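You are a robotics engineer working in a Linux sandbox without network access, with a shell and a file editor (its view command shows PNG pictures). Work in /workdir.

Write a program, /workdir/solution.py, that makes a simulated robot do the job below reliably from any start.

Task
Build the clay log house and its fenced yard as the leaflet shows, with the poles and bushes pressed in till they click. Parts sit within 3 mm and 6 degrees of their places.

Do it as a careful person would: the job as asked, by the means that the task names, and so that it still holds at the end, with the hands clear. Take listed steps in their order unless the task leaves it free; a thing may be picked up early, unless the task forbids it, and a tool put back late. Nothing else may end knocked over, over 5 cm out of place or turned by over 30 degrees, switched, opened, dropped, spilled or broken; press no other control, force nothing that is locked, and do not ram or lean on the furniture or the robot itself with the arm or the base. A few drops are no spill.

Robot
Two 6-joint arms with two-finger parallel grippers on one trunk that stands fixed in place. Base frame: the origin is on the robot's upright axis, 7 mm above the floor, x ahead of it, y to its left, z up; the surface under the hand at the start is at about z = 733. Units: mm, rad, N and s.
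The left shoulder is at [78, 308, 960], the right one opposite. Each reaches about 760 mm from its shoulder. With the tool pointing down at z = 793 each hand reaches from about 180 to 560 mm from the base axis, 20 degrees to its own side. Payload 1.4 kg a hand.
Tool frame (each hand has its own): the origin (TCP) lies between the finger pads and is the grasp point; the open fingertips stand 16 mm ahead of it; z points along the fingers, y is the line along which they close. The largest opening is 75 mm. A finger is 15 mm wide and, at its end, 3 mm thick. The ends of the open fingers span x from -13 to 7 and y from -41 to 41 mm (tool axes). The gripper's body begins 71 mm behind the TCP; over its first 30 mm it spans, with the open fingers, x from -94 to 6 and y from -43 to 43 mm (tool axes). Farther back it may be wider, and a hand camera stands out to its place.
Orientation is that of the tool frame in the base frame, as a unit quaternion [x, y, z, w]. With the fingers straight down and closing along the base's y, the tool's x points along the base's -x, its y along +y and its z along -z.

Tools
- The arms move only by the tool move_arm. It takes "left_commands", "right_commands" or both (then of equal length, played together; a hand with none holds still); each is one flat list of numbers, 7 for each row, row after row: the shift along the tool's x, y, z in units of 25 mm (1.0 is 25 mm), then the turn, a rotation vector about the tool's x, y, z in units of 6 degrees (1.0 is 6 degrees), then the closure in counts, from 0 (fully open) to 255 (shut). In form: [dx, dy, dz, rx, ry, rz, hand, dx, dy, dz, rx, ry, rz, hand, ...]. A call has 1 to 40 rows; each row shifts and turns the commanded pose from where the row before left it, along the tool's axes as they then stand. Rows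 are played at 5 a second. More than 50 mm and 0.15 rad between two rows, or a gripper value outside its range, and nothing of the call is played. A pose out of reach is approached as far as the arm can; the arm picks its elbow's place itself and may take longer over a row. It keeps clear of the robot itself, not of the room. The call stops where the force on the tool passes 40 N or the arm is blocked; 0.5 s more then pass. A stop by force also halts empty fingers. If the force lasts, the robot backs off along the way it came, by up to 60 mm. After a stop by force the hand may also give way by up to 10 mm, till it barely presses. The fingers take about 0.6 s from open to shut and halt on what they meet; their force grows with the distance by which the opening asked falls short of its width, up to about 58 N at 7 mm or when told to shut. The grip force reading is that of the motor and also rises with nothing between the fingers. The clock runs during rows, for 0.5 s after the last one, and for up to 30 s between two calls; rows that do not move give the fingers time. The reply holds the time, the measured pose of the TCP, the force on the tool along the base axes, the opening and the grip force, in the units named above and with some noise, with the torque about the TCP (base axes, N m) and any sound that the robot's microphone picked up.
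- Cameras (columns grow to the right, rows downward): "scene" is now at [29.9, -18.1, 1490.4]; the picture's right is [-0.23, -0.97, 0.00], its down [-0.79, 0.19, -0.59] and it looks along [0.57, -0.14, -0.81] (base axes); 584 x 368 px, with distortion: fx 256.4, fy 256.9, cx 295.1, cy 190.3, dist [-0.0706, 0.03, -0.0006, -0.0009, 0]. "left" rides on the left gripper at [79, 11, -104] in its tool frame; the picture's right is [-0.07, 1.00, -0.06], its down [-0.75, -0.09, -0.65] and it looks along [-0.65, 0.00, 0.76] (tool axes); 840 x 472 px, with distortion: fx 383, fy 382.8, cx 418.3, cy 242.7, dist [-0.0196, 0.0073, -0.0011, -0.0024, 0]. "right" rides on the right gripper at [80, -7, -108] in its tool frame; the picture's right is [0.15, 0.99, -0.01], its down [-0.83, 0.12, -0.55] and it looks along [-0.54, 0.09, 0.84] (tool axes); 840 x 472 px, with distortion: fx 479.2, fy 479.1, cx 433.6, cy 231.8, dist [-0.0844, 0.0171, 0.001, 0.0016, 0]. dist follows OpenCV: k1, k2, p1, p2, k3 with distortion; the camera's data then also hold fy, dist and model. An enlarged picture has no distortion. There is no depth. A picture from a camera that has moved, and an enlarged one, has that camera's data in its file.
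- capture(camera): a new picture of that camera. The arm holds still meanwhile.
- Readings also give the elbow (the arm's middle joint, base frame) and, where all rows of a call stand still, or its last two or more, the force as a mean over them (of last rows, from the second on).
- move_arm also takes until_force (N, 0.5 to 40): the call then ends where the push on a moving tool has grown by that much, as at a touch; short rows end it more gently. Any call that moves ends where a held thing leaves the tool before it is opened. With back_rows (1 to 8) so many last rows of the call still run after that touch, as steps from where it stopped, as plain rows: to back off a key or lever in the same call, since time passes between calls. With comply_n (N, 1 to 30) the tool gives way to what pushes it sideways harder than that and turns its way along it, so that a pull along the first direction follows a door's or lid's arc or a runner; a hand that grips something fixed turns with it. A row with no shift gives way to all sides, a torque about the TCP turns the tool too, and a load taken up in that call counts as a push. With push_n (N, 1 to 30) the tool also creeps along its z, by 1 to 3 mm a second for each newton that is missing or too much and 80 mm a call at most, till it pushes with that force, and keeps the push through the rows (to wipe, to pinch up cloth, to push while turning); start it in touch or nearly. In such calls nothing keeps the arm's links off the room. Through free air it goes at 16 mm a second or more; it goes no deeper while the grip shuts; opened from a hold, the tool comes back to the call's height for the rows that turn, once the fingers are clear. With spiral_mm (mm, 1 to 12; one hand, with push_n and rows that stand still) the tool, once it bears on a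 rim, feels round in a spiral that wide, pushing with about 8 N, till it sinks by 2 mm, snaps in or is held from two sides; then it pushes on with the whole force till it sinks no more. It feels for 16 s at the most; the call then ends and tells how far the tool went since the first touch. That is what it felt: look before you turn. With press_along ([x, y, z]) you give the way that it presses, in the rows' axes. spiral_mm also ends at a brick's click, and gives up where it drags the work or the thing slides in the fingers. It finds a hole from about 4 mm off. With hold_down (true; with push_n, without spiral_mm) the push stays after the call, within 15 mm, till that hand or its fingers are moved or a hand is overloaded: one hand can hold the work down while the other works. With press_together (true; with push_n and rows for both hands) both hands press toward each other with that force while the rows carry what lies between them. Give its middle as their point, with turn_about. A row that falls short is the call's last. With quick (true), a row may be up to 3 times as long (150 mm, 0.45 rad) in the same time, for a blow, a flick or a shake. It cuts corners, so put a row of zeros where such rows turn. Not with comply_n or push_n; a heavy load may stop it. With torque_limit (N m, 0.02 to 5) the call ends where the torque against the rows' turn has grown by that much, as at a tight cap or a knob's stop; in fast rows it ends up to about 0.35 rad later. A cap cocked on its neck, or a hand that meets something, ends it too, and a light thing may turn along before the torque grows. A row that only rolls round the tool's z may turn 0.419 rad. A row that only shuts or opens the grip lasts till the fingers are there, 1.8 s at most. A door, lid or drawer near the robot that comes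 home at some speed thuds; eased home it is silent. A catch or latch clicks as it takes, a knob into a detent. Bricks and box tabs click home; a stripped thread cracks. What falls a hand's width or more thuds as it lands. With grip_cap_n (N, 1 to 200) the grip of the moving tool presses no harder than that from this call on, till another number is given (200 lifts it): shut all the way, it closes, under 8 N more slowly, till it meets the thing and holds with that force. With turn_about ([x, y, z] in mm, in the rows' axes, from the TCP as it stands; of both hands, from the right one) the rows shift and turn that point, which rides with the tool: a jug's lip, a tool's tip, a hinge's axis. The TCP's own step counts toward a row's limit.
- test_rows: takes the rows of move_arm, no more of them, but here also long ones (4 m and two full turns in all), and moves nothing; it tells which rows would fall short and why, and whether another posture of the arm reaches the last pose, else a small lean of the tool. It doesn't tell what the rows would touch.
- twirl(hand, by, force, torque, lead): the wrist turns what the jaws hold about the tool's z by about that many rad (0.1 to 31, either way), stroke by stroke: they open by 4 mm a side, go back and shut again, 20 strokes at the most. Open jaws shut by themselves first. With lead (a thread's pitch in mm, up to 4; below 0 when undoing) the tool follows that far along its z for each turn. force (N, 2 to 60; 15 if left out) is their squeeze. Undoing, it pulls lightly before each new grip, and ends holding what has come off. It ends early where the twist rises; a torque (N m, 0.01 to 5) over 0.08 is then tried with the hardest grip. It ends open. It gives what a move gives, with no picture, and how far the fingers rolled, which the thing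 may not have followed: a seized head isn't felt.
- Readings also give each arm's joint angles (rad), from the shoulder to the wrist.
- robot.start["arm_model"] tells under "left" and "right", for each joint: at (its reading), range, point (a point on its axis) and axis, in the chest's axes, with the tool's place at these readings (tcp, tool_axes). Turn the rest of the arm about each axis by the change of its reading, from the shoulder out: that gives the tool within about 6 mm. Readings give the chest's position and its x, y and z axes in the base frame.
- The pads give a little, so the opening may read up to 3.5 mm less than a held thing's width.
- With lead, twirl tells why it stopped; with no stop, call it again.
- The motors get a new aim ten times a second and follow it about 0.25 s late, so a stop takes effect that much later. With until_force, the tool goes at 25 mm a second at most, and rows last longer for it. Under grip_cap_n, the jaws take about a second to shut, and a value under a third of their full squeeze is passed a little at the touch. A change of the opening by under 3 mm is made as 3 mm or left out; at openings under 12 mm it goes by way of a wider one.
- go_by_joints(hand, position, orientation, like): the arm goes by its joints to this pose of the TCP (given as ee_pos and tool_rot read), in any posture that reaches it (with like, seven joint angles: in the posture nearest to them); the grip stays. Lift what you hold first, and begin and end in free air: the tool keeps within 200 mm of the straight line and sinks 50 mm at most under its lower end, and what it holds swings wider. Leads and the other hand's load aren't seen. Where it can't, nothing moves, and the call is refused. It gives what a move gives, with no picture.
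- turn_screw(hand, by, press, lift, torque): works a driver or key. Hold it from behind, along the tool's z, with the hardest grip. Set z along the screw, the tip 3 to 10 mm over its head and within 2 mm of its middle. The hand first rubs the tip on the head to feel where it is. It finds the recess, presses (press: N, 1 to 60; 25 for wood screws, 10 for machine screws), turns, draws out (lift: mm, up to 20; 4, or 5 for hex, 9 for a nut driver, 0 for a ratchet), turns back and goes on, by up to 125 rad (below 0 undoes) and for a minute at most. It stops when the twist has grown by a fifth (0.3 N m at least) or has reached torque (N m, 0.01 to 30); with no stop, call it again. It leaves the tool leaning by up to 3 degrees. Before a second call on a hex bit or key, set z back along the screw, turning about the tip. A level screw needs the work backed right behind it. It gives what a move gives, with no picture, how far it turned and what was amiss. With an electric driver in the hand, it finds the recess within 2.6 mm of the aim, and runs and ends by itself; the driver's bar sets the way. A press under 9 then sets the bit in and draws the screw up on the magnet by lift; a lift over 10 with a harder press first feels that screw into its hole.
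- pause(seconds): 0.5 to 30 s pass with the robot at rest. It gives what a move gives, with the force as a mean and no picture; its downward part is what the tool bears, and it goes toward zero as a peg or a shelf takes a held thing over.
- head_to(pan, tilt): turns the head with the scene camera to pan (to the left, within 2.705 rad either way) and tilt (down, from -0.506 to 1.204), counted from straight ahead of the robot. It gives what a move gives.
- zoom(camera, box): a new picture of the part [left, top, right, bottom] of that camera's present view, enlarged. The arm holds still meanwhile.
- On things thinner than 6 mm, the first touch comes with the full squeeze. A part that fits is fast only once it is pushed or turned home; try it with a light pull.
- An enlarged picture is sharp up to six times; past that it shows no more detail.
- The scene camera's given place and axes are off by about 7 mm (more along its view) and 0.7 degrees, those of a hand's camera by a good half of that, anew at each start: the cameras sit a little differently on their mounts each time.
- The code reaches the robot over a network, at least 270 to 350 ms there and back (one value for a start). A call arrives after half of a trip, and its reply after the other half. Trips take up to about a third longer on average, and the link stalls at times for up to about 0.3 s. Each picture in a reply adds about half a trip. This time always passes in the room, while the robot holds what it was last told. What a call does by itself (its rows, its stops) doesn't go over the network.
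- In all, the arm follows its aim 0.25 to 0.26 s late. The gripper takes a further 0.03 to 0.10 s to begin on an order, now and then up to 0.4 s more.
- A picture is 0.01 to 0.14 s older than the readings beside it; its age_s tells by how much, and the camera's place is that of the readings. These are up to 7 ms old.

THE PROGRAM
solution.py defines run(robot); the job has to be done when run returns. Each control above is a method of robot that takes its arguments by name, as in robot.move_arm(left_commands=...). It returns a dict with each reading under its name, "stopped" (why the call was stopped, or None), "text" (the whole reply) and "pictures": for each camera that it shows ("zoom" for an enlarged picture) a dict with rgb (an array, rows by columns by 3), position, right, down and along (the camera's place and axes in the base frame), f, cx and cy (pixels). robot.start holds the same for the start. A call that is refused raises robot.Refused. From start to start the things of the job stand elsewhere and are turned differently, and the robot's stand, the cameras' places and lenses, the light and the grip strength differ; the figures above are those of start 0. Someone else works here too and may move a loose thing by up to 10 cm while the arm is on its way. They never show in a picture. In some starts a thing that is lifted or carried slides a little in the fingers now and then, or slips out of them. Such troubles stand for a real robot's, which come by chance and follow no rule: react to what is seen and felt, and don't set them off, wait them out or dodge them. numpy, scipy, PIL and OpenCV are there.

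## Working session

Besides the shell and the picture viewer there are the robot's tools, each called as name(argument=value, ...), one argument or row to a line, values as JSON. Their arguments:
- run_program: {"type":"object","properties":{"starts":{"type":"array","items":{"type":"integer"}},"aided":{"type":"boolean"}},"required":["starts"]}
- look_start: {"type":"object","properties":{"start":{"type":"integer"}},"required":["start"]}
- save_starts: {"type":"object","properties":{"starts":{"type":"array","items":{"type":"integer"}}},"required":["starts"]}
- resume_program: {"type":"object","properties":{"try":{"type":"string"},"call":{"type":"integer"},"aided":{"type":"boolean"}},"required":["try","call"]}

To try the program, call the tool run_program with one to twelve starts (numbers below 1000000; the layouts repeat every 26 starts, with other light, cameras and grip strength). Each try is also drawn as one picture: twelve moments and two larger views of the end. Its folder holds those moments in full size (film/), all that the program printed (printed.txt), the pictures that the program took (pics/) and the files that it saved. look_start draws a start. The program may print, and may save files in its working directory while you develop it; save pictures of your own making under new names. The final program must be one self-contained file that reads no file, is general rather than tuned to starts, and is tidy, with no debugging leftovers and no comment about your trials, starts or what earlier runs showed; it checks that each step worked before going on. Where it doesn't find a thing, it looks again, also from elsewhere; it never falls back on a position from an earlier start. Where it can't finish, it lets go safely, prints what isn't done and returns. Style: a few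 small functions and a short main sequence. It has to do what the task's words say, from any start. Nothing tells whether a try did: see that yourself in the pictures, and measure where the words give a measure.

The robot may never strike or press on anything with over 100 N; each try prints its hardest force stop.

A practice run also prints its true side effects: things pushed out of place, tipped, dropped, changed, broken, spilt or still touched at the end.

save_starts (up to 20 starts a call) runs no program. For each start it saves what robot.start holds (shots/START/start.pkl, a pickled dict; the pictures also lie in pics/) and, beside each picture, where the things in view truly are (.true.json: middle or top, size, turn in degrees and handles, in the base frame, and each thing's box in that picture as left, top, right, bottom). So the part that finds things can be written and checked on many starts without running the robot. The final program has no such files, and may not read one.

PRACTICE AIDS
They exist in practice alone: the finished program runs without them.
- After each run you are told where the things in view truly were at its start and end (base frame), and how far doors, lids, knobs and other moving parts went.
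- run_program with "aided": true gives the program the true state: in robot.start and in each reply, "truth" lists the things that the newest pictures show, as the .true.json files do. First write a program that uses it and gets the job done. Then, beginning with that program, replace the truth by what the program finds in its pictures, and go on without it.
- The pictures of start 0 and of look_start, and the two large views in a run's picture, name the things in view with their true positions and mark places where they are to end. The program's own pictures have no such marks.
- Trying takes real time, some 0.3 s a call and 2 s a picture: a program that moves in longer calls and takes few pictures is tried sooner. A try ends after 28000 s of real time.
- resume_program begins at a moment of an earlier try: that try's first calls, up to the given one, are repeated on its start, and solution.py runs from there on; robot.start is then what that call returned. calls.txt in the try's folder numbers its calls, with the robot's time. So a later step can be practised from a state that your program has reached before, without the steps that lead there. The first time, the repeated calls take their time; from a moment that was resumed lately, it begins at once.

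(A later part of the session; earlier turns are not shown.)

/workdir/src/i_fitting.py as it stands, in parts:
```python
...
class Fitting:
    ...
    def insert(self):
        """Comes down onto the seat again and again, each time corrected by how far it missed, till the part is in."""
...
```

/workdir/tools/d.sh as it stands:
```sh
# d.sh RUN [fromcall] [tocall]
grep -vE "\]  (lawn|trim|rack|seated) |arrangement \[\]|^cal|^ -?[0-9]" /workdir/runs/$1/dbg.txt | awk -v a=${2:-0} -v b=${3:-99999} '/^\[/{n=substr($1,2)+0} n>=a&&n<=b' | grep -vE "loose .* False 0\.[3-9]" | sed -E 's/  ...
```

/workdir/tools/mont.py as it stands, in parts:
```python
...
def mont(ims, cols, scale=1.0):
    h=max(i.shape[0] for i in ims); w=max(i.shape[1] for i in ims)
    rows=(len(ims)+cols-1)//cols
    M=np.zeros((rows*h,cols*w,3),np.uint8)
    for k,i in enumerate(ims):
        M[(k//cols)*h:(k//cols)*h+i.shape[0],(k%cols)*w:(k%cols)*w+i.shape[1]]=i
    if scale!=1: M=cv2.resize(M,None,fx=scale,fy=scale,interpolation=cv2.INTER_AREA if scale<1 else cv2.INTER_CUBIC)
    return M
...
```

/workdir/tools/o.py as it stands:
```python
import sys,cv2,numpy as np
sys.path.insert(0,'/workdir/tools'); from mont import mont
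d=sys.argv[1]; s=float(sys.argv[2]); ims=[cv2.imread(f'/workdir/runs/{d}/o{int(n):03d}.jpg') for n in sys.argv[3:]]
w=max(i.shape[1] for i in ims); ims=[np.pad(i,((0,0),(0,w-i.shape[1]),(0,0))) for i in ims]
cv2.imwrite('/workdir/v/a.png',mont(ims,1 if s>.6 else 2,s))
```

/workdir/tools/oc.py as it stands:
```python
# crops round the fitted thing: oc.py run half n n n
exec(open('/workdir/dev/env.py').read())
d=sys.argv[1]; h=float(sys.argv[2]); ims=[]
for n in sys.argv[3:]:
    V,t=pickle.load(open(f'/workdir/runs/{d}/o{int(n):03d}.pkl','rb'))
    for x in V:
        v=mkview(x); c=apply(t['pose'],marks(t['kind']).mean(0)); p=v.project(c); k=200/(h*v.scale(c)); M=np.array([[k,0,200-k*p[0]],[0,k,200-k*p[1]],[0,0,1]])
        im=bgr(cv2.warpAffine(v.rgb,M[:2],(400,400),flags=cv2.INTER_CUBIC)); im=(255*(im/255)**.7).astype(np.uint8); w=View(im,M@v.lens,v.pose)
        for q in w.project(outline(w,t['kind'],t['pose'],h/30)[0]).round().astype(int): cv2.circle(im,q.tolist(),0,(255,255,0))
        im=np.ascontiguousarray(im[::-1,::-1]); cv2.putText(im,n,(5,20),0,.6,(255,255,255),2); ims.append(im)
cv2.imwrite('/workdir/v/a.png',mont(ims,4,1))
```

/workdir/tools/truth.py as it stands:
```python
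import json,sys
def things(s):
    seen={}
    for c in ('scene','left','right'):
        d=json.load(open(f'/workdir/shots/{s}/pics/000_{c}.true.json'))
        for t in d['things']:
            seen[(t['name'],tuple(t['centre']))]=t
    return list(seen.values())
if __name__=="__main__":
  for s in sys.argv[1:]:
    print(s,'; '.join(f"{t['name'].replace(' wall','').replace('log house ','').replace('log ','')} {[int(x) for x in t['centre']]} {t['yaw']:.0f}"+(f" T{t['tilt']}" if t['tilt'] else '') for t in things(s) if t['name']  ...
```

View /workdir/runs/049_start65/film.png

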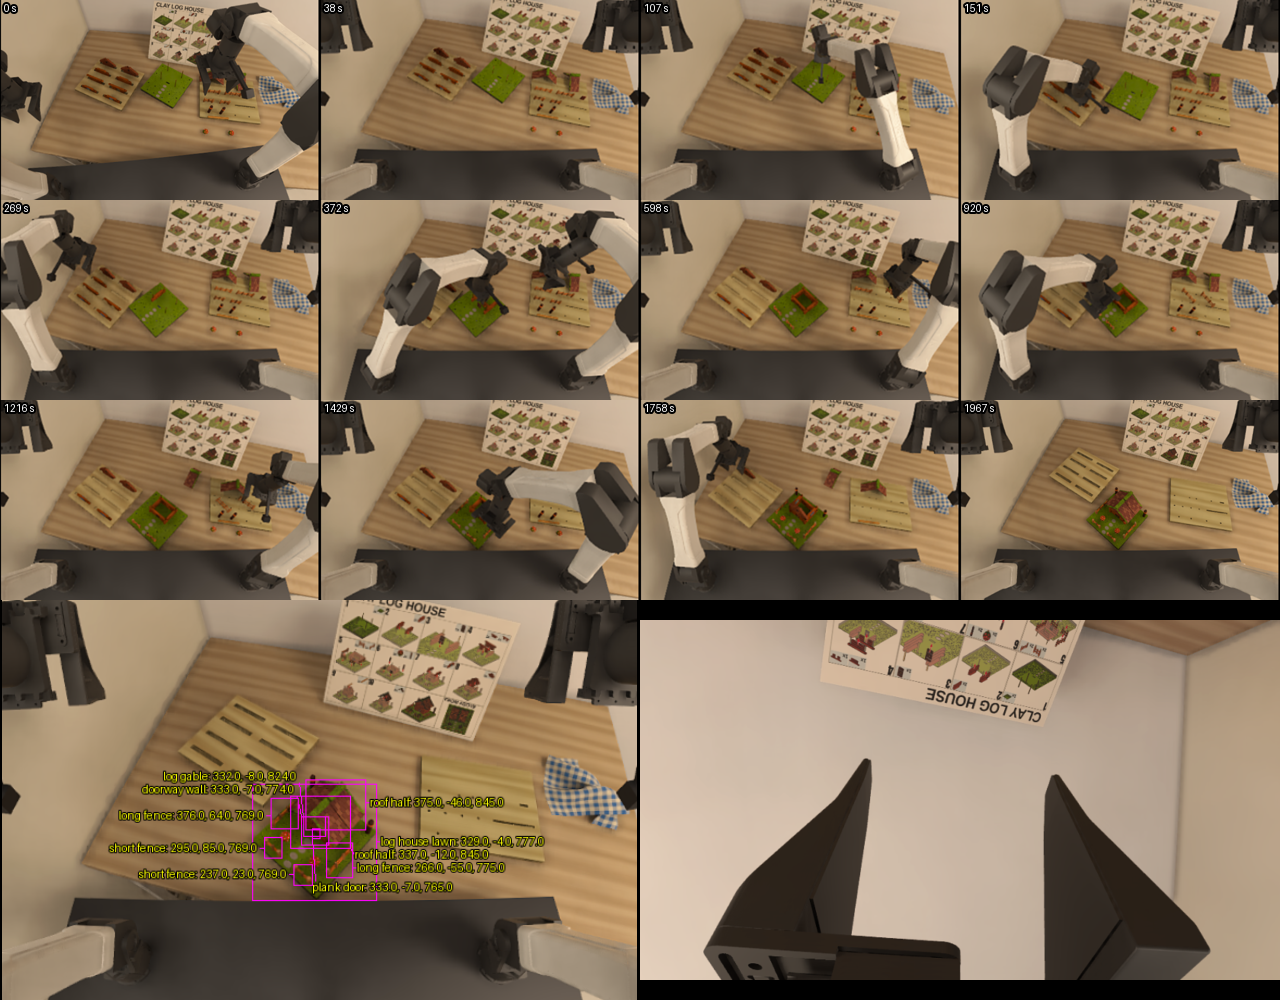

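```bash
cd /workdir && python3 tools/oc.py 049_start65 60 38 39 42 43 44 51; cat src/d_outlines.py; cat dev/t61.py dev/ck.py
```

```text
# ---------------------------------------------------------------- finding shapes by their outlines
# Below the height called foot, along its own z, a shape is hidden in a slot or a hole.

WHOLE = -100


def outline(view, kind, pose, spacing, foot=WHOLE):
    """Points along a shape's outline in a picture, with their outward directions there and their stuff."""
    stuffs = np.array([k for k, pieces in enumerate(SHAPES[kind].values()) for _ in pieces])
    scale, points, normals, owners, hulls = view.scale(pose[:3, 3]), [], [], [], []
    for owner, corners in enumerate(pieces_of(kind, pose)):
        pixels = view.project(corners)
        order = cv2.convexHull(pixels.astype(np.float32), returnPoints=False).ravel()
        sides = pixels[np.roll(order, -1)] - pixels[order]
        run = np.cumsum([0, *norm(sides, axis=1)])
        share, side = np.modf(np.interp(np.arange(1e-3, run[-1], spacing * scale), run, range(len(run))))
        side, outward = side.astype(int), unit(sides[:, ::-1] * (1, -1))
        start, end = corners[order[side]], corners[np.roll(order, -1)[side]]
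        points.append(start + share[:, None] * (end - start))
        normals.append(outward[side])
        owners += [owner] * len(side)
        hulls.append((outward, (outward * pixels[order]).sum(1)))
    points, normals, owners = np.vstack(points), np.vstack(normals), np.array(owners)
    beside, free = view.project(points) + 0.8 * scale * normals, apply(inv(pose), points)[:, 2] > foot
    for owner, (outward, levels) in enumerate(hulls):
        free &= ((beside @ outward.T - levels).max(1) > 0.1 * scale) | (stuffs[owners] > stuffs[owner])
    return points[free], normals[free], stuffs[owners[free]]


@lru_cache(4)
def edge_field(view, shrink, pixel):
    """The direction of the edge at each pixel of the shrunken picture, as a vector at the doubled angle."""
    colours = blur(cv2.resize(view.colours, None, fx=shrink, fy=shrink, interpolation=cv2.INTER_AREA), 0.6)
    down, right = np.gradient(colours, pixel, axis=(0, 1))
    field = np.dstack([(right ** 2 - down ** 2).sum(2), 2 * (right * down).sum(2)])
    field /= (right ** 2 + down ** 2).sum(2, keepdims=True) + 0.018 ** 2
    return field.astype(np.float32)


def sweep(view, kind, poses, reach, pixel, foot=WHOLE):
    """Slides the outline from each pose by up to so many mm; gives for each the best score, with its pose."""
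    shrink = 1 / pixel / view.scale(poses[0][:3, 3])
    field, steps, found = edge_field(view, shrink, pixel).copy(), int(reach / pixel) + 1, []
    field[cv2.resize(view.cover, field.shape[1::-1]) > 0] = 0
    for pose in poses:
        points, normals, _ = outline(view, kind, pose, pixel, foot)
        pixels = (view.project(points) * shrink + (shrink - 1) / 2).round().astype(int)
        low, size = pixels.min(0), np.ptp(pixels, axis=0) + 1
        template = np.zeros((size[1], size[0], 2), np.float32)
        np.add.at(template, tuple((pixels - low).T[::-1]), np.c_[normals ** 2 @ (1, -1), 2 * normals.prod(1)])
        start = np.clip(low - steps, -size // 2, field.shape[1::-1])
        span = np.maximum(np.minimum(low + steps, field.shape[1::-1] - size // 2) - start, 2) + size
        window = cv2.warpAffine(field, np.c_[np.eye(2), -start], span.tolist(), flags=cv2.INTER_NEAREST)
        scores = cv2.matchTemplate(window, template, cv2.TM_CCORR) / len(points)
        sight = points.mean(0) - view.pose[:3, 3]
        ray = view.ray(view.project(points.mean(0)) + (start + summit(scores) - low) / shrink)
        found.append((scores.max(), shift(*ray * (sight[2] / ray[2] if ray[2] < -0.3 else norm(sight)) - sight) @ pose))
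    return found


def best_first(options):
    return sorted(options, key=lambda option: -option[0])


def search(view, kind, poses, reach, pixel=1.5, foot=WHOLE):
    return best_first(sweep(view, kind, poses, reach, pixel, foot))


def edges_near(view, kind, pose, foot, reach):
    """For each point of the visible outline, how far outside it the shape's colour ends, and how clearly."""
    scale = view.scale(pose[:3, 3])
    points, normals, stuffs = outline(view, kind, pose, 1.2, foot)
    pixels = view.project(points)
    free = sample(view.cover, pixels + normals * scale, 1) == 0
    points, normals, stuffs, pixels = points[free], normals[free], stuffs[free], pixels[free]
    if len(points) == 0:
        return points, normals, np.zeros(0), np.zeros(0)
    step = max(0.2, 0.5 / scale)
    count = int(reach / step) + 5
    offsets = step * np.arange(-count, count + 1)
    profiles = sample(view.colours, pixels[:, None] + scale * offsets[:, None] * normals[:, None])
    unlike = np.zeros(profiles.shape[:2])
    for stuff in set(stuffs):
        own = profiles[stuffs == stuff]
        inner = own[:, abs(offsets + 1.5).argmin()]
        tones = np.array_split(inner[inner[:, 0].argsort()], 3 if list(SHAPES[kind])[stuff] == 'roses' else 1)
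        unlike[stuffs == stuff] = np.min([norm(own - np.median(tone, 0), axis=2) for tone in tones if len(tone)], 0)
    rise = unlike[:, 5:-1] - unlike[:, 1:-5]
    before, top, after = rise[:, :-2], rise[:, 1:-1].clip(0), rise[:, 2:]
    clear = (top >= np.maximum(before, after)) * top / (top + 0.08) / (1 + (unlike[:, :-8] / 0.4) ** 2)
    best = np.arange(len(points)), (clear / (1 + (offsets[4:-4] / reach) ** 2)).argmax(1)
    return points, normals, offsets[4:-4][best[1]] + step * vertex(before[best], top[best], after[best]), clear[best]


def fit(views, kind, guess, spread, foot=WHOLE):
    """The pose that best suits the pictures and a guess with this spread, and how much of the outline shows."""
    pose, firmness = guess, np.diag(1.0 / np.square(spread))
    for reach in (4, 3, 2, 1.5):
        slopes, offsets, clear = [], [], []
        for view in views:
            points, normals, gaps, strengths = edges_near(view, kind, pose, foot, reach)
            own = apply(inv(pose), points)
            moves = [view.project(apply(pose @ twist(0.01 * axis), own)) - view.project(points) for axis in np.eye(6)]
            slopes.append((moves * normals).sum(2).T / 0.01 / view.scale(pose[:3, 3]))
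            offsets.append(gaps)
            clear.append(strengths)
        slopes, offsets, clear = np.vstack(slopes), np.concatenate(offsets), np.concatenate(clear)
        change, pull = np.zeros(6), firmness @ untwist(inv(pose) @ guess)
        for slack in reach * np.array([1, 0.5, 0.35, 0.35]):
            weighted = slopes.T * clear / (1 + ((offsets - slopes @ change) / slack) ** 2) ** 2 * 2
            change = np.linalg.solve(weighted @ slopes + firmness, weighted @ offsets + pull)
        pose = pose @ twist(change)
    return (clear * (abs(offsets - slopes @ change) < 1)).sum() / (len(clear) + 10), pose


def rose_hearts(view, middle, reach=28):
    """The pixels of the pale dots amid red that show within so many mm of a point, the clearest first."""
    scale, angles = view.scale(middle), np.radians(np.arange(0, 360, 30))
    pale = blur(np.log(view.rgb[..., 2] + 20.0), 0.6 * scale)
    dots = pale - blur(pale, 1.5 * scale)
    peaks = np.argwhere(((dots == cv2.dilate(dots, np.ones((9, 9)))) & (dots > 0.06))[1:-1, 1:-1])[:, ::-1] + 1
    found = []
    for column, row in peaks[norm(peaks - view.project(middle), axis=1) < reach * scale]:
        petals = (column, row) + 1.9 * scale * np.c_[np.cos(angles), np.sin(angles)]
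        redder = np.percentile(sample(view.colours, petals)[:, 0], 70) - view.colours[row, column, 0]
        darker = pale[row, column] - np.percentile(sample(pale, petals), 70)
        if redder > 0.35 and darker > 0.15:
            found.append((redder * darker, summit(dots[row - 1:row + 2, column - 1:column + 2]) + (column - 1, row - 1)))
    return np.array([pixel for _, pixel in best_first(found)]).reshape(-1, 2)


def bush_in(view, guess, spread):
    """How well a bush shows near a guess, and its pose by the pattern of its roses."""
    def pairing(ball):
        """For each rose the nearest heart, how far off that is, and how well the rose should show."""
        gaps = norm(view.project(apply(ball, ROSES))[:, None] - hearts, axis=2) / scale
        frontal = unit(ROSES) @ unit(apply(inv(ball), view.pose[:3, 3]))
        return hearts[gaps.argmin(1)], gaps.min(1), (2.5 * frontal - 0.75).clip(0, 1)

    def misfits(change):
        ball = rough @ twist(change)
        misses = (view.project(apply(ball, ROSES)) - nearest).T / scale * shown * (gaps < 0.8)
        return np.r_[misses.ravel() / 0.06, (ball[:3, 3] - middle) / spread]

    middle = (guess @ BALL_MIDDLE)[:3, 3]
    scale, hearts, options = view.scale(middle), rose_hearts(view, middle)[:9], [(0, guess)]
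    triples = [three for three in map(np.array, permutations(hearts, 3)) if np.ptp(three, axis=0).max() < 13 * scale]
    for three, corners in product(triples, ([0, 1, 3], [1, 2, 3], [2, 3, 4])):
        for turned, shifted in zip(*cv2.solveP3P(ROSES[corners], three, view.lens, None, cv2.SOLVEPNP_AP3P)[1:]):
            ball = view.pose @ twist(np.r_[shifted, np.degrees(turned)].ravel())
            if norm(ball[:3, 3] - middle) < 40:
                _, gaps, shown = pairing(ball)
                options.append((shown @ np.interp(gaps, (0, 1), (0.1, -0.05)), ball))
    score, rough = best_first(options)[0]
    if score < 0.2:
        return 0, guess
    nearest, gaps, shown = pairing(rough)
    pose = rough @ twist(least_squares(misfits, np.zeros(6), loss='soft_l1', f_scale=2).x)
    axis = np.cross(guess[:3, 2], pose[:3, 2])
    tilt = unit(axis) * np.degrees(np.arctan2(norm(axis), guess[:3, 2] @ pose[:3, 2]))
    return score, nudged(guess @ BALL_MIDDLE, np.r_[pose[:3, 3] - middle, tilt]) @ inv(BALL_MIDDLE)
exec(open('/workdir/dev/ck.py').read())
def nxt(sc):
    kind,place=list(chain(*STEPS))[len(sc.built)]; return kind,turns_of(kind,sc.lawn.pose@place)
for a in sys.argv[1:]:
    run,n=a.split(':'); sc,hands=ck(run,int(n)); kind,seats=nxt(sc); t0=time.time()
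    try:
        h=next_move(sc,hands,kind,seats); print(a,kind,'->',h.part.kind,h.arm.name,round(h.cost,1),h.grip.width,None if h.pose is None else untwist(h.pose).round(),'tool z',(h.part.pose@h.grip.pose)[:3,2].round(2))
    except Trouble as t: print(a,t)
    print('  %.0fs'%(time.time()-t0)); t0=time.time()
    p=next(p for p in sc.parts if p.kind==kind); N=cheapest_first(nudges(sc,hands,p)); print('  nudges',len(N),[(round(c,1),w.round()) for c,h,w in N[:1]],'%.0fs'%(time.time()-t0))
# load a checkpoint offline: sc,hands=ck('034_start0',724)
exec(open('/workdir/dev/env.py').read())
class Spy: pass
def DBG(*a): print(*a) if VERB else 0
VERB=0
def LOCATED(*a): pass
def SOUGHT(*a): pass
def ck(run,n):
    class U(pickle.Unpickler):
        def persistent_load(s,k): return None if k=='robot' else globals()[k]
    return U(open(f'/workdir/runs/{run}/ck{n}.pkl','rb')).load()
def log(run): return pickle.load(open(f'/workdir/runs/{run}/log.pkl','rb'))['replies']Traceback (most recent call last):
  File "/workdir/tools/oc.py", line 5, in <module>
    V,t=pickle.load(open(f'/workdir/runs/{d}/o{int(n):03d}.pkl','rb'))
                    ~~~~^^^^^^^^^^^^^^^^^^^^^^^^^^^^^^^^^^^^^^^^^^^^^
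FileNotFoundError: [Errno 2] No such file or directory: '/workdir/runs/049_start65/o038.pkl'
```

View /workdir/v/a.png

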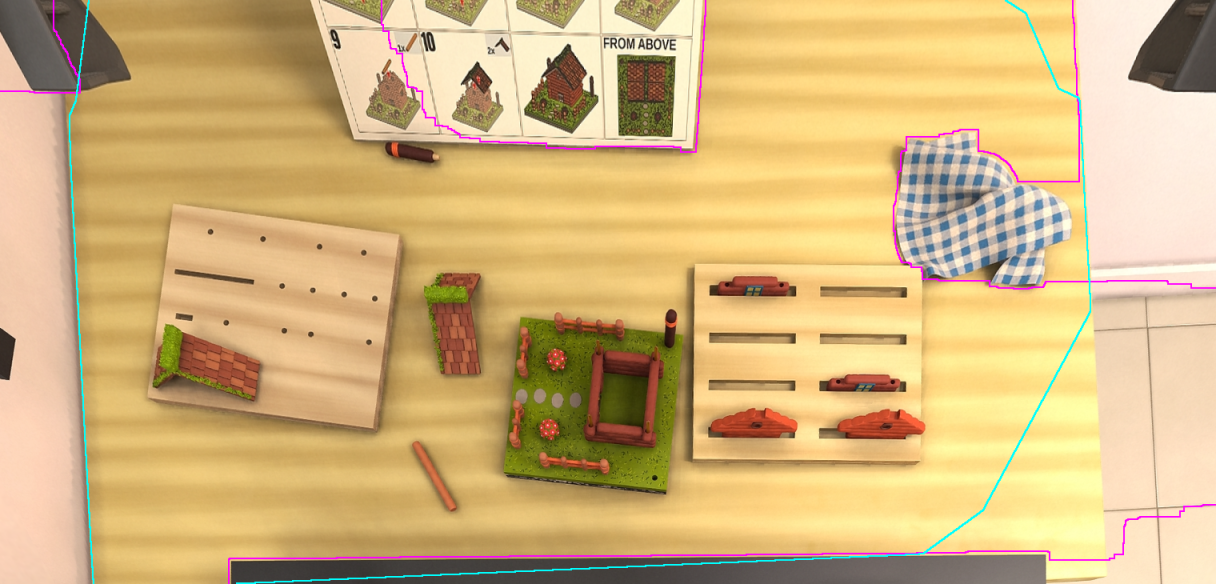

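```bash
cd /workdir && ls runs/049_start65 | sed -E 's/[0-9]+/N/' | sort | uniq -c; for d in runs/04[2-9]*; do echo $d $(ls $d | sed -E 's/[0-9]+/N/' | sort | uniq -c | awk '{printf "%s:%s ",$2,$1}'); done | cut -c1-200; du -sh runs; df -h . | tail -1; ls /tmp | head -20
```

```text
      1 calls.txt
      1 dbg.txt
      1 film.png
     78 gN.pkl
      4 kN.pkl
     82 oN.jpg
     16 oN.pkl
      1 printed.txt
      7 sN.jpg
      1 solution.py
runs/042_start32 calls.txt:1 dbg.txt:1 film.png:1 gN.pkl:69 oN.jpg:69 oN.pkl:69 printed.txt:1 sN.jpg:2 solution.py:1
runs/042_start33 calls.txt:1 dbg.txt:1 film.png:1 gN.pkl:73 kN.pkl:1 oN.jpg:74 oN.pkl:73 printed.txt:1 sN.jpg:4 solution.py:1
runs/042_start34 calls.txt:1 dbg.txt:1 film.png:1 gN.pkl:67 oN.jpg:67 oN.pkl:64 printed.txt:1 sN.jpg:3 solution.py:1
runs/042_start38 calls.txt:1 dbg.txt:1 film.png:1 gN.pkl:69 oN.jpg:69 oN.pkl:69 printed.txt:1 sN.jpg:2 solution.py:1
runs/042_start40 calls.txt:1 dbg.txt:1 film.png:1 gN.pkl:63 oN.jpg:63 oN.pkl:61 printed.txt:1 sN.jpg:3 solution.py:1
runs/042_start41 calls.txt:1 dbg.txt:1 film.png:1 gN.pkl:70 oN.jpg:70 oN.pkl:66 printed.txt:1 sN.jpg:2 solution.py:1
runs/042_start42 calls.txt:1 dbg.txt:1 film.png:1 gN.pkl:73 kN.pkl:2 oN.jpg:75 oN.pkl:75 printed.txt:1 sN.jpg:4 solution.py:1
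runs/042_start44 calls.txt:1 dbg.txt:1 film.png:1 gN.pkl:66 kN.pkl:3 oN.jpg:69 oN.pkl:67 printed.txt:1 sN.jpg:5 solution.py:1
runs/043_start45 calls.txt:1 dbg.txt:1 film.png:1 gN.pkl:128 kN.pkl:25 oN.jpg:153 oN.pkl:147 printed.txt:1 sN.jpg:30 solution.py:1
runs/043_start52 calls.txt:1 dbg.txt:1 film.png:1 gN.pkl:19 kN.pkl:7 oN.jpg:26 oN.pkl:22 printed.txt:1 sN.jpg:11 solution.py:1
runs/043_start53 calls.txt:1 dbg.txt:1 film.png:1 gN.pkl:55 kN.pkl:11 oN.jpg:66 oN.pkl:66 printed.txt:1 sN.jpg:18 solution.py:1
runs/043_start54 calls.txt:1 dbg.txt:1 film.png:1 gN.pkl:77 kN.pkl:18 oN.jpg:95 oN.pkl:95 printed.txt:1 sN.jpg:21 solution.py:1
runs/043_start55 calls.txt:1 dbg.txt:1 film.png:1 gN.pkl:98 kN.pkl:21 oN.jpg:119 oN.pkl:110 printed.txt:1 sN.jpg:24 solution.py:1
runs/043_start56 calls.txt:1 dbg.txt:1 film.png:1 gN.pkl:57 kN.pkl:11 oN.jpg:68 oN.pkl:59 printed.txt:1 sN.jpg:19 solution.py:1
runs/044_start54 calls.txt:1 dbg.txt:1 film.png:1 log.pkl:1 printed.txt:1 solution.py:1
runs/045_start54 calls.txt:1 dbg.txt:1 film.png:1 kN.pkl:8 oN.jpg:8 oN.pkl:8 printed.txt:1 sN.jpg:7 solution.py:1
runs/046_start54 calls.txt:1 dbg.txt:1 film.png:1 gN.pkl:16 kN.pkl:5 oN.jpg:21 oN.pkl:20 printed.txt:1 sN.jpg:4 solution.py:1
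runs/047_start52 calls.txt:1 dbg.txt:1 film.png:1 gN.pkl:10 kN.pkl:1 oN.jpg:11 oN.pkl:4 printed.txt:1 sN.jpg:5 solution.py:1
runs/047_start56 calls.txt:1 dbg.txt:1 film.png:1 gN.pkl:62 kN.pkl:20 oN.jpg:82 oN.pkl:73 printed.txt:1 sN.jpg:22 solution.py:1
runs/047_start57 calls.txt:1 dbg.txt:1 film.png:1 gN.pkl:57 kN.pkl:8 oN.jpg:65 oN.pkl:55 printed.txt:1 sN.jpg:10 solution.py:1
runs/047_start58 calls.txt:1 dbg.txt:1 film.png:1 gN.pkl:38 kN.pkl:12 oN.jpg:50 oN.pkl:40 printed.txt:1 sN.jpg:14 solution.py:1
runs/048_start59 calls.txt:1 film.png:1 printed.txt:1 solution.py:1
runs/048_start60 calls.txt:1 film.png:1 printed.txt:1 solution.py:1
runs/049_start61 calls.txt:1 dbg.txt:1 film.png:1 gN.pkl:64 oN.jpg:64 oN.pkl:17 printed.txt:1 sN.jpg:2 solution.py:1
runs/049_start62 calls.txt:1 dbg.txt:1 film.png:1 gN.pkl:67 oN.jpg:67 oN.pkl:19 printed.txt:1 sN.jpg:2 solution.py:1
runs/049_start63 calls.txt:1 dbg.txt:1 film.png:1 gN.pkl:72 oN.jpg:72 oN.pkl:19 printed.txt:1 sN.jpg:4 solution.py:1
runs/049_start64 calls.txt:1 dbg.txt:1 film.png:1 gN.pkl:70 oN.jpg:70 oN.pkl:20 printed.txt:1 sN.jpg:2 solution.py:1
runs/049_start65 calls.txt:1 dbg.txt:1 film.png:1 gN.pkl:78 kN.pkl:4 oN.jpg:82 oN.pkl:16 printed.txt:1 sN.jpg:7 solution.py:1
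runs/049_start66 calls.txt:1 dbg.txt:1 film.png:1 gN.pkl:65 oN.jpg:65 oN.pkl:17 printed.txt:1 sN.jpg:2 solution.py:1
runs/049_start67 calls.txt:1 dbg.txt:1 film.png:1 gN.pkl:69 oN.jpg:69 oN.pkl:18 printed.txt:1 sN.jpg:2 solution.py:1
runs/049_start68 calls.txt:1 dbg.txt:1 film.png:1 gN.pkl:66 oN.jpg:66 oN.pkl:19 printed.txt:1 sN.jpg:2 solution.py:1
runs/049_start69 calls.txt:1 dbg.txt:1 film.png:1 gN.pkl:68 oN.jpg:68 oN.pkl:21 printed.txt:1 sN.jpg:2 solution.py:1
runs/049_start70 calls.txt:1 dbg.txt:1 film.png:1 gN.pkl:88 oN.jpg:88 oN.pkl:18 printed.txt:1 sN.jpg:3 solution.py:1
runs/049_start71 calls.txt:1 dbg.txt:1 film.png:1 gN.pkl:68 oN.jpg:68 oN.pkl:20 printed.txt:1 sN.jpg:2 solution.py:1
runs/049_start78 calls.txt:1 dbg.txt:1 film.png:1 gN.pkl:73 kN.pkl:1 oN.jpg:74 oN.pkl:16 printed.txt:1 sN.jpg:3 solution.py:1
14G	runs
/dev/vda        252G   16G   66G  20% /
1.png
a.txt
after.txt
b.txt
bash_jobs.1000
bash_tool_ff6d751e-da6c-498f-9be4-186fe89749e4
before.txt
d.txt
e.py
e1.py
f.txt
f0.txt
f1.txt
fail0.pkl
fail1.pkl
fail11.pkl
fail14.pkl
fail3.pkl
fail4.pkl
final_048.py
```

```bash
cd /workdir && ls -la dev/*.pkl | awk '{print $5,$9}' | tr '\n' ' '; ls shots | wc -l; ls shots/0; cat dev/env.py; python3 tools/o.py 049_start65 0.55 38 39 42 43 44 51
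```

```text
707 dev/bushv.pkl 49794 dev/cal.pkl 5660 dev/hearts.pkl 4412866 dev/sc0.pkl 4443275 dev/sc1.pkl 4412866 dev/sc10.pkl 4412866 dev/sc11.pkl 4443275 dev/sc12.pkl 4412866 dev/sc13.pkl 4443275 dev/sc14.pkl 4443275 dev/sc15.pkl 4443275 dev/sc16.pkl 4443275 dev/sc17.pkl 4443275 dev/sc18.pkl 4443275 dev/sc19.pkl 4412866 dev/sc2.pkl 4412866 dev/sc3.pkl 4412866 dev/sc4.pkl 4443275 dev/sc5.pkl 4443275 dev/sc6.pkl 4443275 dev/sc7.pkl 4412866 dev/sc8.pkl 4443275 dev/sc9.pkl 30002 dev/sight.pkl 40
pics
start.pkl
import glob,pickle,time,sys,os
for f in sorted(glob.glob('/workdir/src/*.py')): exec(compile(open(f).read(),f,'exec'))
sys.path.insert(0,'/workdir/tools'); from geo import loadpics,bgr,mont
np.set_printoptions(precision=2, suppress=True, linewidth=200)
class RB:
    def __init__(s,start): s.start=start
def mkarms(s=0):
    rb=RB(pickle.load(open(f'/workdir/shots/{s}/start.pkl','rb'))); return [Hand(rb,n) for n in ('left','right')]
class Replay:
    class Refused(Exception): pass
    def __init__(s,d):
        s.D=pickle.load(open(d+'/log.pkl','rb')); s.start=s.D['start']; s.n=0
        s.files=[f for f in sorted(glob.glob(d+'/pics/*.png'),key=lambda f:int(os.path.basename(f).split('_')[0])) if not os.path.basename(f).startswith('000_')]; s.k=0
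    def __getattr__(s,name):
        def call(**kw):
            n,k,r=s.D['replies'][s.n]
            if name=='go_by_joints' and n!=name: raise s.Refused()
            assert n==name,(s.n,n,name); s.n+=1
            for p in r.get('pictures',{}).values(): p['rgb']=bgr(cv2.imread(s.files[s.k])); s.k+=1
            return r
        return call
from truth import things
KIND={'log gable':'gable','plank door':'door','ridge beam':'beam','corner pole':'pole','rose bush':'bush'}
def truthparts(s,lawn):
    th=things(s); t=[t for t in th if 'lawn' in t['name']][0]; W=lawn@inv(shift(*np.array(t['centre'])-[0,0,21])@turn('z',t['yaw'])); out=[]
    for t in th:
        k=KIND.get(t['name'],t['name'])
        if k not in SHAPES: continue
        P=np.vstack([p for v in SHAPES[k].values() for p in v]); c=(P.max(0)+P.min(0))/2
        out.append((k,W@shift(*t['centre'])@turn('z',t['yaw']-(90 if k=='roof half' else 0))@shift(*-c),t['tilt']))
    return out
def mkview(d): return View(d['rgb'],d['lens'],d['pose'])
def draw(im,view,kind,pose,col=(255,255,0),s=1):
    pts=view.project(outline(view,kind,pose,1.5/view.scale(pose[:3,3])/s*2)[0])
    for p in ((pts+.5)*s-.5).round().astype(int):
        if 0<=p[1]<im.shape[0] and 0<=p[0]<im.shape[1]: im[p[1],p[0]]=col
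class O: pass
def mkscene(s):
    d=pickle.load(open(f'/workdir/dev/sc{s}.pkl','rb')); l=Lawn.__new__(Lawn); l.kind='lawn'; l.pose=d['lawn']; sc=Scene(None,[],l)
    sc.parts=[Thing(p['kind'],p['pose']) for p in d['parts']]; sc.racks=[Thing(p['kind'],p['pose']) for p in d['racks']]
    W={0:shift(500,468,sc.height)@turn('z',-10),10:shift(500,522,sc.height),2:shift(500,570,sc.height)@turn('z',-7),8:shift(500,530,sc.height)@turn('z',-12),13:shift(500,450,sc.height)@turn('z',-13)}.get(s,d['wall'])
    sc.fixtures.append(Thing('room wall',W)); sc.paper=d['paper']; sc.plan=mkview(d['plan'])
    sc.plan.hide(all_pieces(sc.house+sc.racks)); sc.table=table_top(sc.plan); rs=np.random.RandomState(s)
    for p in sc.parts:
        if p.kind=='bush': c=(p.pose@BALL_MIDDLE)[:3,3]; p.pose=shift(*c[:2],sc.support(c))@turn('z',rs.uniform(0,360))@ball_lying()
    return sc
```

View /workdir/v/a.png

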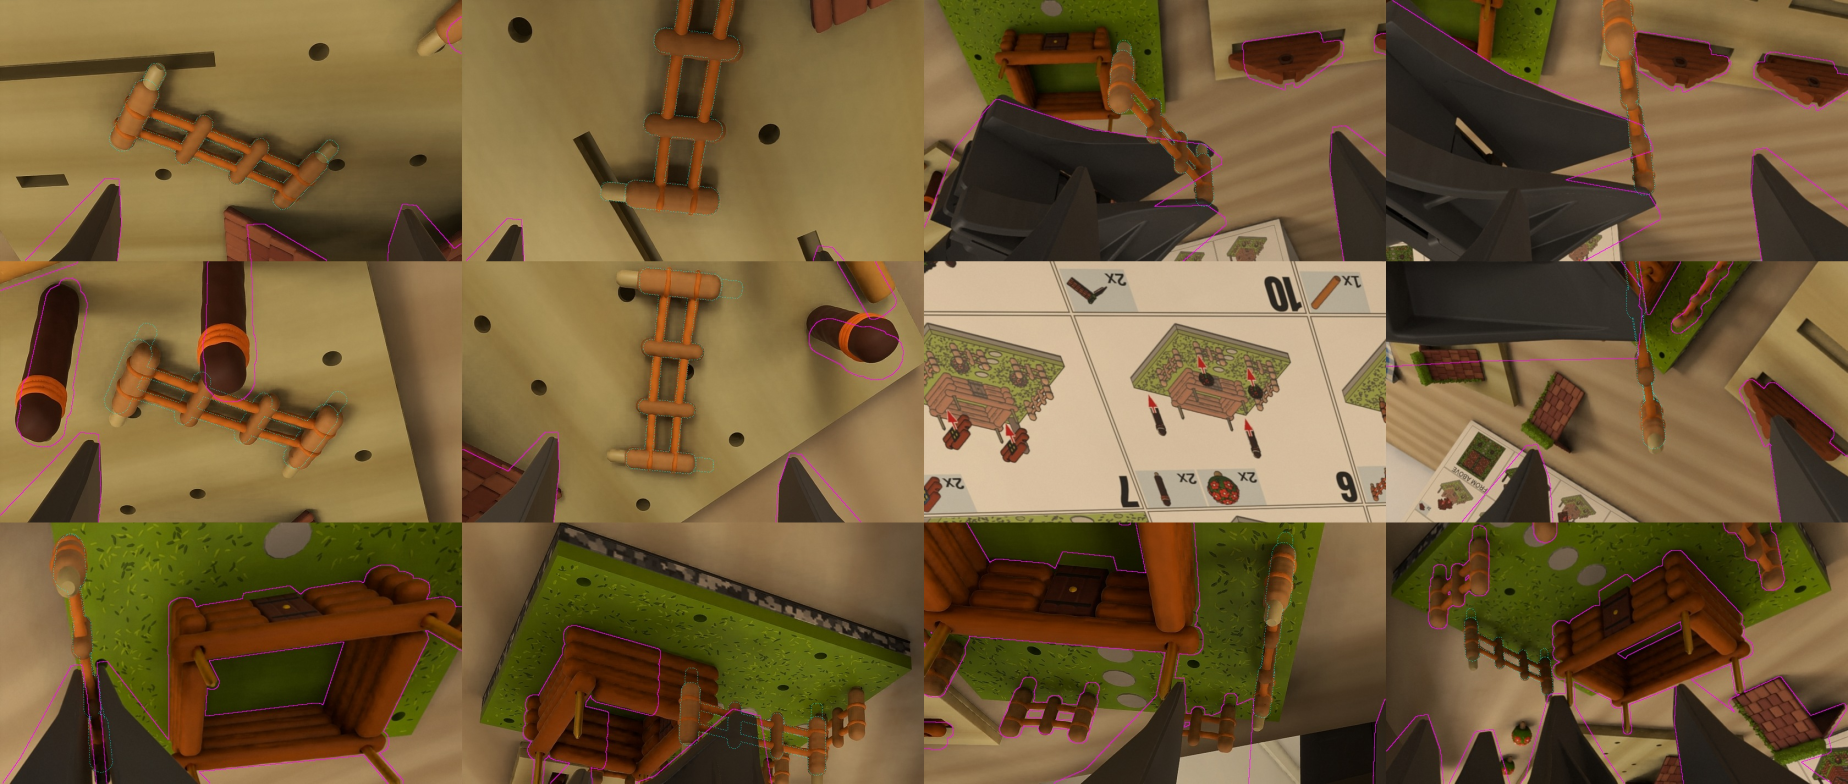

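```bash
cd /workdir && cat src/f_survey.py; W=200 bash tools/d.sh 049_start65 0 140 | grep -v seated; cat dev/t10.py
```

```text
# ---------------------------------------------------------------- what lies on the table

def colour_doubt(view, thing, foot):
    """How far the colours within a thing's outline are from what they should be."""
    def area(pieces):
        return view.mask([apply(thing.pose, np.maximum(piece, (-np.inf, -np.inf, foot))) for piece in pieces])

    covered, doubts = view.cover.copy(), []
    for stuff, pieces in reversed(SHAPES[thing.kind].items()):
        colours = view.colours[cv2.erode(area(pieces), np.ones((3, 3))) > covered]
        covered |= area(pieces)
        if len(colours) < 60 * view.scale(thing.pose[:3, 3]) ** 2:
            continue
        tone, (greenest, reddest) = np.median(colours, 0), np.percentile(colours[:, 0], (3, 97))
        beside = TONES[stuff][0] if view.grass is None else (tone - view.grass)[::2]
        doubts.append(norm(beside - np.clip(beside, *TONES[stuff])))
        if stuff == 'roses' or thing.kind == 'window wall':
            doubts.append(max(0, 0.6 - (reddest - greenest)))
        elif stuff == 'clay':
            doubts.append(max(0, (norm(colours - tone, axis=1) > 0.25).mean() - 0.08, tone[0] - greenest - 0.45))
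        if thing.kind == 'doorway wall':
            gap = view.colours[area(logs(-11, 11, 0, 1, 2)) > cv2.dilate(covered, np.ones((3, 3)))]
            doubts.append(0.5 * max(0, (norm(gap - tone, axis=1) < 0.2).sum() / (len(gap) + 10) - 0.4))
    return sum(doubts or [0.3])


def verge_doubt(views, pose):
    """How far a roof half lacks the moss on its ridge and on the verge at its x, where that should show best."""
    def redness(view, pieces):
        values = view.colours[view.mask([apply(pose, piece) for piece in pieces]) > view.cover][:, 0]
        return values.mean() if len(values) else np.nan

    (ridge, *verges), contrasts = roof_moss(), [-1]
    for view in views:
        eye = unit(apply(inv(pose), view.pose[:3, 3]))
        shown = [verge for verge in verges if eye @ (0, 0.6 * np.sign(verge[0, 1]), 0.8) > 0.25]
        bare, mossy = ([verge * (-1, 1, 1) for verge in shown], shown) if shown else (roof_slopes(), [ridge])
        contrasts.append(redness(view, bare) - redness(view, mossy))
    return max(0, 0.1 - np.nanmax(contrasts))


def facing(view, pose):
    """How squarely a camera looks at a part's face."""
    return abs(unit(apply(inv(pose), view.pose[:3, 3]))[1])


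def face_on(views, pose):
    return max(views, key=lambda view: facing(view, pose))


def knob_up(view, pose):
    """A door's pose, turned end for end if its yellow knob shows below its middle."""
    def shine(pose):
        face = 3 * np.sign(apply(inv(pose), view.pose[:3, 3])[1])
        _, green, blue = view.rgb[view.mask([apply(pose, block((-4, 4), [face], (11, 17)))]) > view.cover].T + 10.0
        return np.percentile(green - blue, 97) / np.median(green) if len(green) > 20 else 0

    turned = pose @ shift(z=18) @ turn('y', 180)
    return turned if facing(view, pose) > 0.4 and shine(turned) > max(shine(pose) + 0.3, 0.9) else pose


def rated(views, kind, guess, spread, foot=WHOLE, trust=0):
    """How well a part suits the pictures near a guess, and the part as fitted; in wrong colours it keeps the share trust."""
    score, pose = fit(views, kind, guess, spread, foot)
    thing = Thing(kind, pose)
    doubt = colour_doubt(face_on(views, pose), thing, foot) + (verge_doubt(views, pose) if kind == 'roof half' else 0)
    return score * (trust + (1 - trust) / (1 + (doubt / 0.15) ** 2)), thing


def table_colour(plan):
    """The colour round the boards, and how far each pixel is from them."""
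    away = cv2.distanceTransform(1 - plan.cover, cv2.DIST_L2, 3)
    return np.median(plan.colours[abs(away - 40) < 30], 0), away


def paper_and_cloth(plan):
    """Marks what is as white as the leaflet, or blue, with the print between."""
    far, hues = plan.rgb[:230, 400:1200, 2], plan.colours[..., :2]
    white = np.median(hues[:230, 400:1200][far >= np.percentile(far, 85)], 0)
    tints, wood = hues - white, table_colour(plan)[0][:2] - white
    pale = (tints[..., 0] < 0.06) & (tints[..., 1] > -0.1) & (tints @ wood < 0.4 * wood @ wood) & (plan.cover == 0)
    pale = cv2.morphologyEx(pale.astype(np.uint8), cv2.MORPH_OPEN, np.ones((7, 7)))
    return cv2.dilate(cv2.morphologyEx(pale, cv2.MORPH_CLOSE, np.ones((81, 81))), np.ones((9, 9)))


def table_top(plan):
    """Marks the table, as far as it has the colour that it has round the boards."""
    wood, away = table_colour(plan)
    alike = (norm(blur(plan.colours, 3) - wood, axis=2) < 0.09) & (away < 280)
    alike = cv2.morphologyEx(alike.astype(np.uint8), cv2.MORPH_OPEN, np.ones((15, 15))) | (away < 30)
    labels = cv2.connectedComponents(alike)[1]
    corners = cv2.convexHull(np.argwhere(labels == np.median(labels[away == 0]))[:, ::-1].astype(np.int32))
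    return cv2.fillConvexPoly(np.zeros_like(plan.cover), corners, 1)


def find_room_wall(plan, height):
    """The wall that rises at the table's left edge."""
    ahead, across = np.mgrid[-200:200:8, 370:800:2]
    best = (0.04, 800, 0)
    for slope in np.arange(-0.4, 0.4, 0.008):
        points = np.dstack([500 + ahead, np.minimum(across + slope * ahead, 795), np.full(ahead.shape, height)])
        strips = sample(plan.colours, plan.project(points))
        steps = np.percentile(norm(strips[:, 3:] - strips[:, :-3], axis=2), 20, axis=0)
        best = max(best, (steps.max(), across[0, steps.argmax() + 1], slope))
    return Thing('room wall', shift(500, best[1], height) @ turn('z', heading((1, best[2]))))


def find_rack(plan, kind, height):
    turns = range(0, 180 if kind == 'wall rack' else 360, 2)
    rough = search(plan, kind, [shift(480, 0, height) @ turn('z', yaw) for yaw in turns], 700, 3)[0][1]
    poses = [rough @ turn('z', flip + yaw / 2) for flip in (0, 180) for yaw in range(-4, 5)]
    return Thing(kind, search(plan, kind, poses, 8)[0][1])


def rims(plan, racks):
    """Marks the edges of the racks and of the slots, which look like those of a part."""
    areas = [plan.mask([piece]) for piece in racks[0].pieces + racks[1].pieces[:1]]
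    return np.max([cv2.morphologyEx(area, cv2.MORPH_GRADIENT, np.ones((6, 6))) for area in areas], 0)


def rack_near(view, rack):
    """A rack's pose, not far from where it is thought to be, or None."""
    score, pose = search(view, rack.kind, [rack.pose @ turn('z', yaw / 2) for yaw in range(-50, 51)], 50)[0]
    DBG(' rack', score, difference(pose, rack.pose))
    return pose if score > 0.3 else None


def seated(plan, kind, seat, foot):
    """How well a part of this kind fills a seat in a rack, and that part. A wall may slide along its slot and lean."""
    def astray(pose):
        return abs((inv(seat) @ pose)[1, 3]) / 50

    play, spread = (16, (4, 1, 0.5, 4, 0.5, 1)) if kind in WALLS else (2, (1, 1, 0.5, 1, 1, 1))
    sights = sweep(plan, kind, [seat @ turn('x', spread[3] * lean) for lean in range(-4, 5)], play, 1.5, foot)
    score, part = rated([plan], kind, max(sights, key=lambda sight: sight[0] - astray(sight[1]))[1], spread, foot)
    return score * (1 - astray(part.pose)), part


def find_seated(plan, racks, wanted, known, least):
    """Those of the wanted parts that stand in the racks beside the known ones, with at least this score."""
    options, found = [seated(plan, kind, rack.pose @ seat, RACK_TOP + 1 - seat[2, 3])
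                      for rack in racks for kinds, seat in SEATS[rack.kind] for kind in set(kinds) & set(wanted)], []
    for score, part in best_first(options):
        free = all(norm((part.middle - other.middle)[:2]) > (35 if other in found else 17) for other in found + known)
        if score > least and free and [other.kind for other in found].count(part.kind) < wanted.count(part.kind):
            found.append(part)
            DBG(' seated', part.kind, score, np.degrees(np.arccos(min(1, part.pose[2, 2]))))
    return found


def distinct(options, count):
    """The poses of the best few options that are unlike one another."""
    kept = []
    for _, pose in best_first(options):
        if len(kept) < count and all(norm(difference(pose, other)) > 22 for other in kept):
            kept.append(pose)
    return kept


def either_way(kind, poses):
    """The poses; for a roof half, whose outline hardly tells, also turned round."""
    return [pose @ turn('z', yaw) for pose in poses for yaw in ((0, 180) if kind == 'roof half' else (0,))]


def find_loose(plan, kind, rests, height):
    """The likeliest place where a part of this kind lies about in one of these poses, with its score."""
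    found = []
    for x, y in product(range(250, 740, 160), range(-560, 700, 160)):
        found += search(plan, kind, [shift(x, y, height + 6) @ rest for rest in rests], 85, 2)[:2]
    return best_first(rated([plan], kind, pose, (5, 5, 6, 4, 4, 5)) for pose in either_way(kind, distinct(found, 10)))[0]


def doubles(part, things):
    """Whether a find is but one of these things, found once more."""
    return any(thing.kind == part.kind and norm(thing.middle - part.middle) < 17 for thing in things)


class Scene:
    """What is known of the table: the lawn with what is built on it, the racks and the parts that still wait."""

    def __init__(self, head, hands, lawn):
        self.head, self.hands, self.lawn = head, hands, lawn
        self.height = lawn.pose[2, 3] - LAWN_THICKNESS
        self.built, self.racks, self.parts, self.table = [], [], [], 0
        self.latest, self.phantoms = None, []  # the part last dealt with; finds that a closer look has disproved
        self.setbacks, self.margin = 0, 15  # in the present step; by how many mm things should lie within reach
        self.fixtures = [Thing('table', shift(z=self.height)), Thing('trunk', np.eye(4)), Thing('neck', np.eye(4))]

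    @property
    def house(self):
        dowels = [('dowel', shift(*foot)) for foot in DOWELS]
        return [self.lawn] + [Thing(kind, self.lawn.pose @ place) for kind, place in dowels + self.built]

    @property
    def things(self):
        return self.fixtures + self.house + self.racks + self.parts

    @property
    def missing(self):
        known = [kind for kind, _ in self.built] + [part.kind for part in self.parts]
        known += [hand.load.kind for hand in self.hands if hand.load]
        return list((Counter(KIT) - Counter(known)).elements())

    def support(self, points, inset=0):
        """The height of the table or the board under each point; a board counts from so many mm within its edge."""
        rises = [thickness * (abs(apply(inv(board.pose), points))[..., :2] + inset < HALVES[board.kind]).all(-1)
                 for board, thickness in zip([self.lawn, *self.racks], (LAWN_THICKNESS, RACK_TOP, RACK_TOP))]
        return self.height + np.max(rises, 0)

    def paper_in(self, ground):
        """How many square mm of paper or cloth lie on a piece of ground."""
        return cv2.countNonZero(self.plan.mask([np.insert(ground[:, 0], 2, self.height, 1)]) & self.paper)

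    def riders(self, board):
        return [part for part in self.parts if (abs(apply(inv(board.pose), part.middle))[:2] < HALVES[board.kind]).all()]

    def move(self, board, pose):
        """Notes that a board has gone to another place, with what is on it."""
        change = shift(z=(board.pose - pose)[2, 3]) @ upright(pose) @ inv(board.pose)
        for thing in [*self.riders(board), board]:
            thing.pose = change @ thing.pose

    def track(self, board):
        """Looks where a board is now."""
        for times in (4.5, 3):
            view = self.head.look(board.pose[:3, 3], times)
            view.hide(all_pieces(self.house + self.fixtures[1:2]))
            seen = board.seen_in(view) if board is self.lawn else rack_near(view, board)
            if seen is not None:
                return self.move(board, seen)
        raise Lost(f'the {board.kind} is not in sight')

    def survey(self, kept=()):
        """Finds the boards anew, and the parts except these."""
        self.track(self.lawn)
        self.racks, self.parts = [], list(kept)
        self.read(self.head.plan(self.height))
        SURVEYED(self)

    def read(self, plan):
        self.fixtures[3:] = self.fixtures[3:] or [find_room_wall(plan, self.height)]
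        for kind in SEATS:
            plan.hide(all_pieces(self.house + self.racks))
            self.racks.append(find_rack(plan, kind, self.height))
        plan.hide(all_pieces(self.house + self.racks))
        self.plan, self.paper = plan, paper_and_cloth(plan)
        self.table = self.table | table_top(plan)
        plan.grass = np.median(plan.colours[plan.mask(self.lawn.pieces) > plan.mask(all_pieces(self.house[1:]))], 0)
        self.gather(plan, ['roof half'], self.paper, False)
        self.parts += find_seated(plan, self.racks, self.missing, self.parts, 0.25)
        self.gather(plan, STANDING, self.paper, False)
        self.gather(plan, FALLEN, self.paper, True)
        self.parts += find_seated(plan, self.racks, self.missing, self.parts, 0.08)

    def balanced(self, view):
        """The picture with the lawn's colour, which is carried over from the plan by what both show."""
        points = np.array(list(product(range(200, 750, 6), range(-700, 700, 6), [self.height])))
        own, model = [sample(some.colours, some.project(points)) for some in (view, self.plan)]
        view.grass = self.plan.grass + np.median((own - model)[sample(view.rgb, view.project(points)).any(1)], 0)
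        return view

    def gather(self, plan, kinds, ignored, fallen):
        """Looks for the missing parts of these kinds anywhere in a plan, standing or fallen over."""
        for kind in kinds:
            rests = attitudes(kind, FALLEN[kind], 6) if fallen else [turn('z', yaw) for yaw in STANDING[kind]]
            while True:
                plan.hide(all_pieces(self.house[fallen:] + self.parts + self.phantoms + self.fixtures[1:2]))
                plan.cover |= ignored | rims(plan, self.racks)
                if kind not in self.missing:
                    break
                score, part = find_loose(plan, kind, rests, self.height)
                DBG(' loose', kind, fallen, score, part.middle)
                if score < (0.5 if kind in WALLS and not fallen else 0.17):
                    break
                if kind == 'bush':
                    part.pose = shift(*(part.pose @ BALL_MIDDLE)[:3, 3] - (0, 0, 12)) @ ball_lying()
                self.bed(plan, part)
                (self.phantoms if doubles(part, self.house + self.parts) else self.parts).append(part)

    def bed(self, plan, part):
        """Moves a part along the line of sight onto the table, and then onto any board that is in its way there."""
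        for inset in (np.inf, 4):
            points = np.vstack(part.pieces)
            rise = (self.support(points, inset) - points[:, 2]).max()
            part.pose[:3, 3] = plan.ground(part.pose[:3, 3], part.pose[2, 3] + rise)

[64] surveyed; missing [] wall [458 -13.5]
ckpt 64
[64] arrangement [('lawn', array([-206., 110.])), ('wall rack', array([-140, 70]))]
[64] ===== drag lawn [-206.1 109.8] right dowel [-92.8 49.5]
[72] gripped [0.7 -0.3 -2.5 -0.1 0 -0.2] 3.6
[78] hauled [-92.8 49.5] [-96.6 55 -2.9 0.6 1.1 0.9] [10.5, 0.0, 1.3]
[84] arrangement [('wall rack', array([-150, 40])), ('lawn', array([-106., 72.]))]
[84] ===== drag wall rack [-150 40] left doorway wall [-150 40.]
[88] located #1 doorway wall 0.79 [-0.3 2.3 -1.4 -0.4 -0.4 -0.1] 0.80 0.80 0.80 0.80 true[-0.2 -0.6 1.5] yaw 1 tilt 0/0
[94] gripped [-0.9 -0.1 -2.4 -0.1 0.2 -0.1] 10.0
[102] hauled [-150 40.] [-151.8 41.5 -0.9 0.4 1 -1 ] [2.4, -0.1, 1.2]
[108] arrangement [('lawn', array([-106., 72.]))]
[108] ===== drag lawn [-106 72.1] right dowel [-91.4 62.2]
[113] gripped [-0.7 -0.4 -1.7 -0.1 0.2 0 ] 3.6
[119] hauled [-91.4 62.2] [-103.3 66.2 -1.5 0.6 2.6 0.9] [4.1, -7.8, 0.7]
[139] loose window wall False 0.2 [426.5 333.9 755.9]
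[139] loose window wall True 0.46 [349.2 230.4 753.7]
[139] loose window wall True 0.22 [428.7 337.1 756.9]
[139] surveyed; missing [] wall [458 -13.5]
ckpt 139
[139] ===== lower side wall
exec(open('/workdir/dev/mock.py').read())
if sys.argv[1]=='f': fast()
for s in map(int,sys.argv[2:]):
    t=time.time(); OUT.clear(); NC.clear(); sc,hands=mock(s); RESTORE=lambda r:(sc,hands)
    try: run(None)
    except Trouble as e: OUT.append('FAIL '+str(e)+' '+'<'.join(f.name for f in traceback.extract_tb(e.__traceback__)[:3:-1])); pickle.dump(([dict(kind=p.kind,pose=p.pose) for p in [sc.lawn]+sc.racks+sc.parts],sc.built),open(f'/tmp/fail{s}.pkl','wb'))
    print(s,' '.join(OUT),len(sc.built),f'{time.time()-t:.0f}s',dict(NC) if sys.argv[1]!='f' else '',flush=True)
```

```bash
cd /workdir && ls runs/049_start65/s*.jpg; python3 - <<'E'
import cv2,sys
sys.path.insert(0,'tools'); from mont import mont
ims=[cv2.imread(f'runs/049_start65/s{n}.jpg')[150:,200:1450] for n in (64,139,472,526)]
cv2.imwrite('v/a.png',mont(ims,2,.75))
E
```

```text
runs/049_start65/s139.jpg
runs/049_start65/s472.jpg
runs/049_start65/s526.jpg
runs/049_start65/s558.jpg
runs/049_start65/s610.jpg
runs/049_start65/s64.jpg
runs/049_start65/s719.jpg
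```

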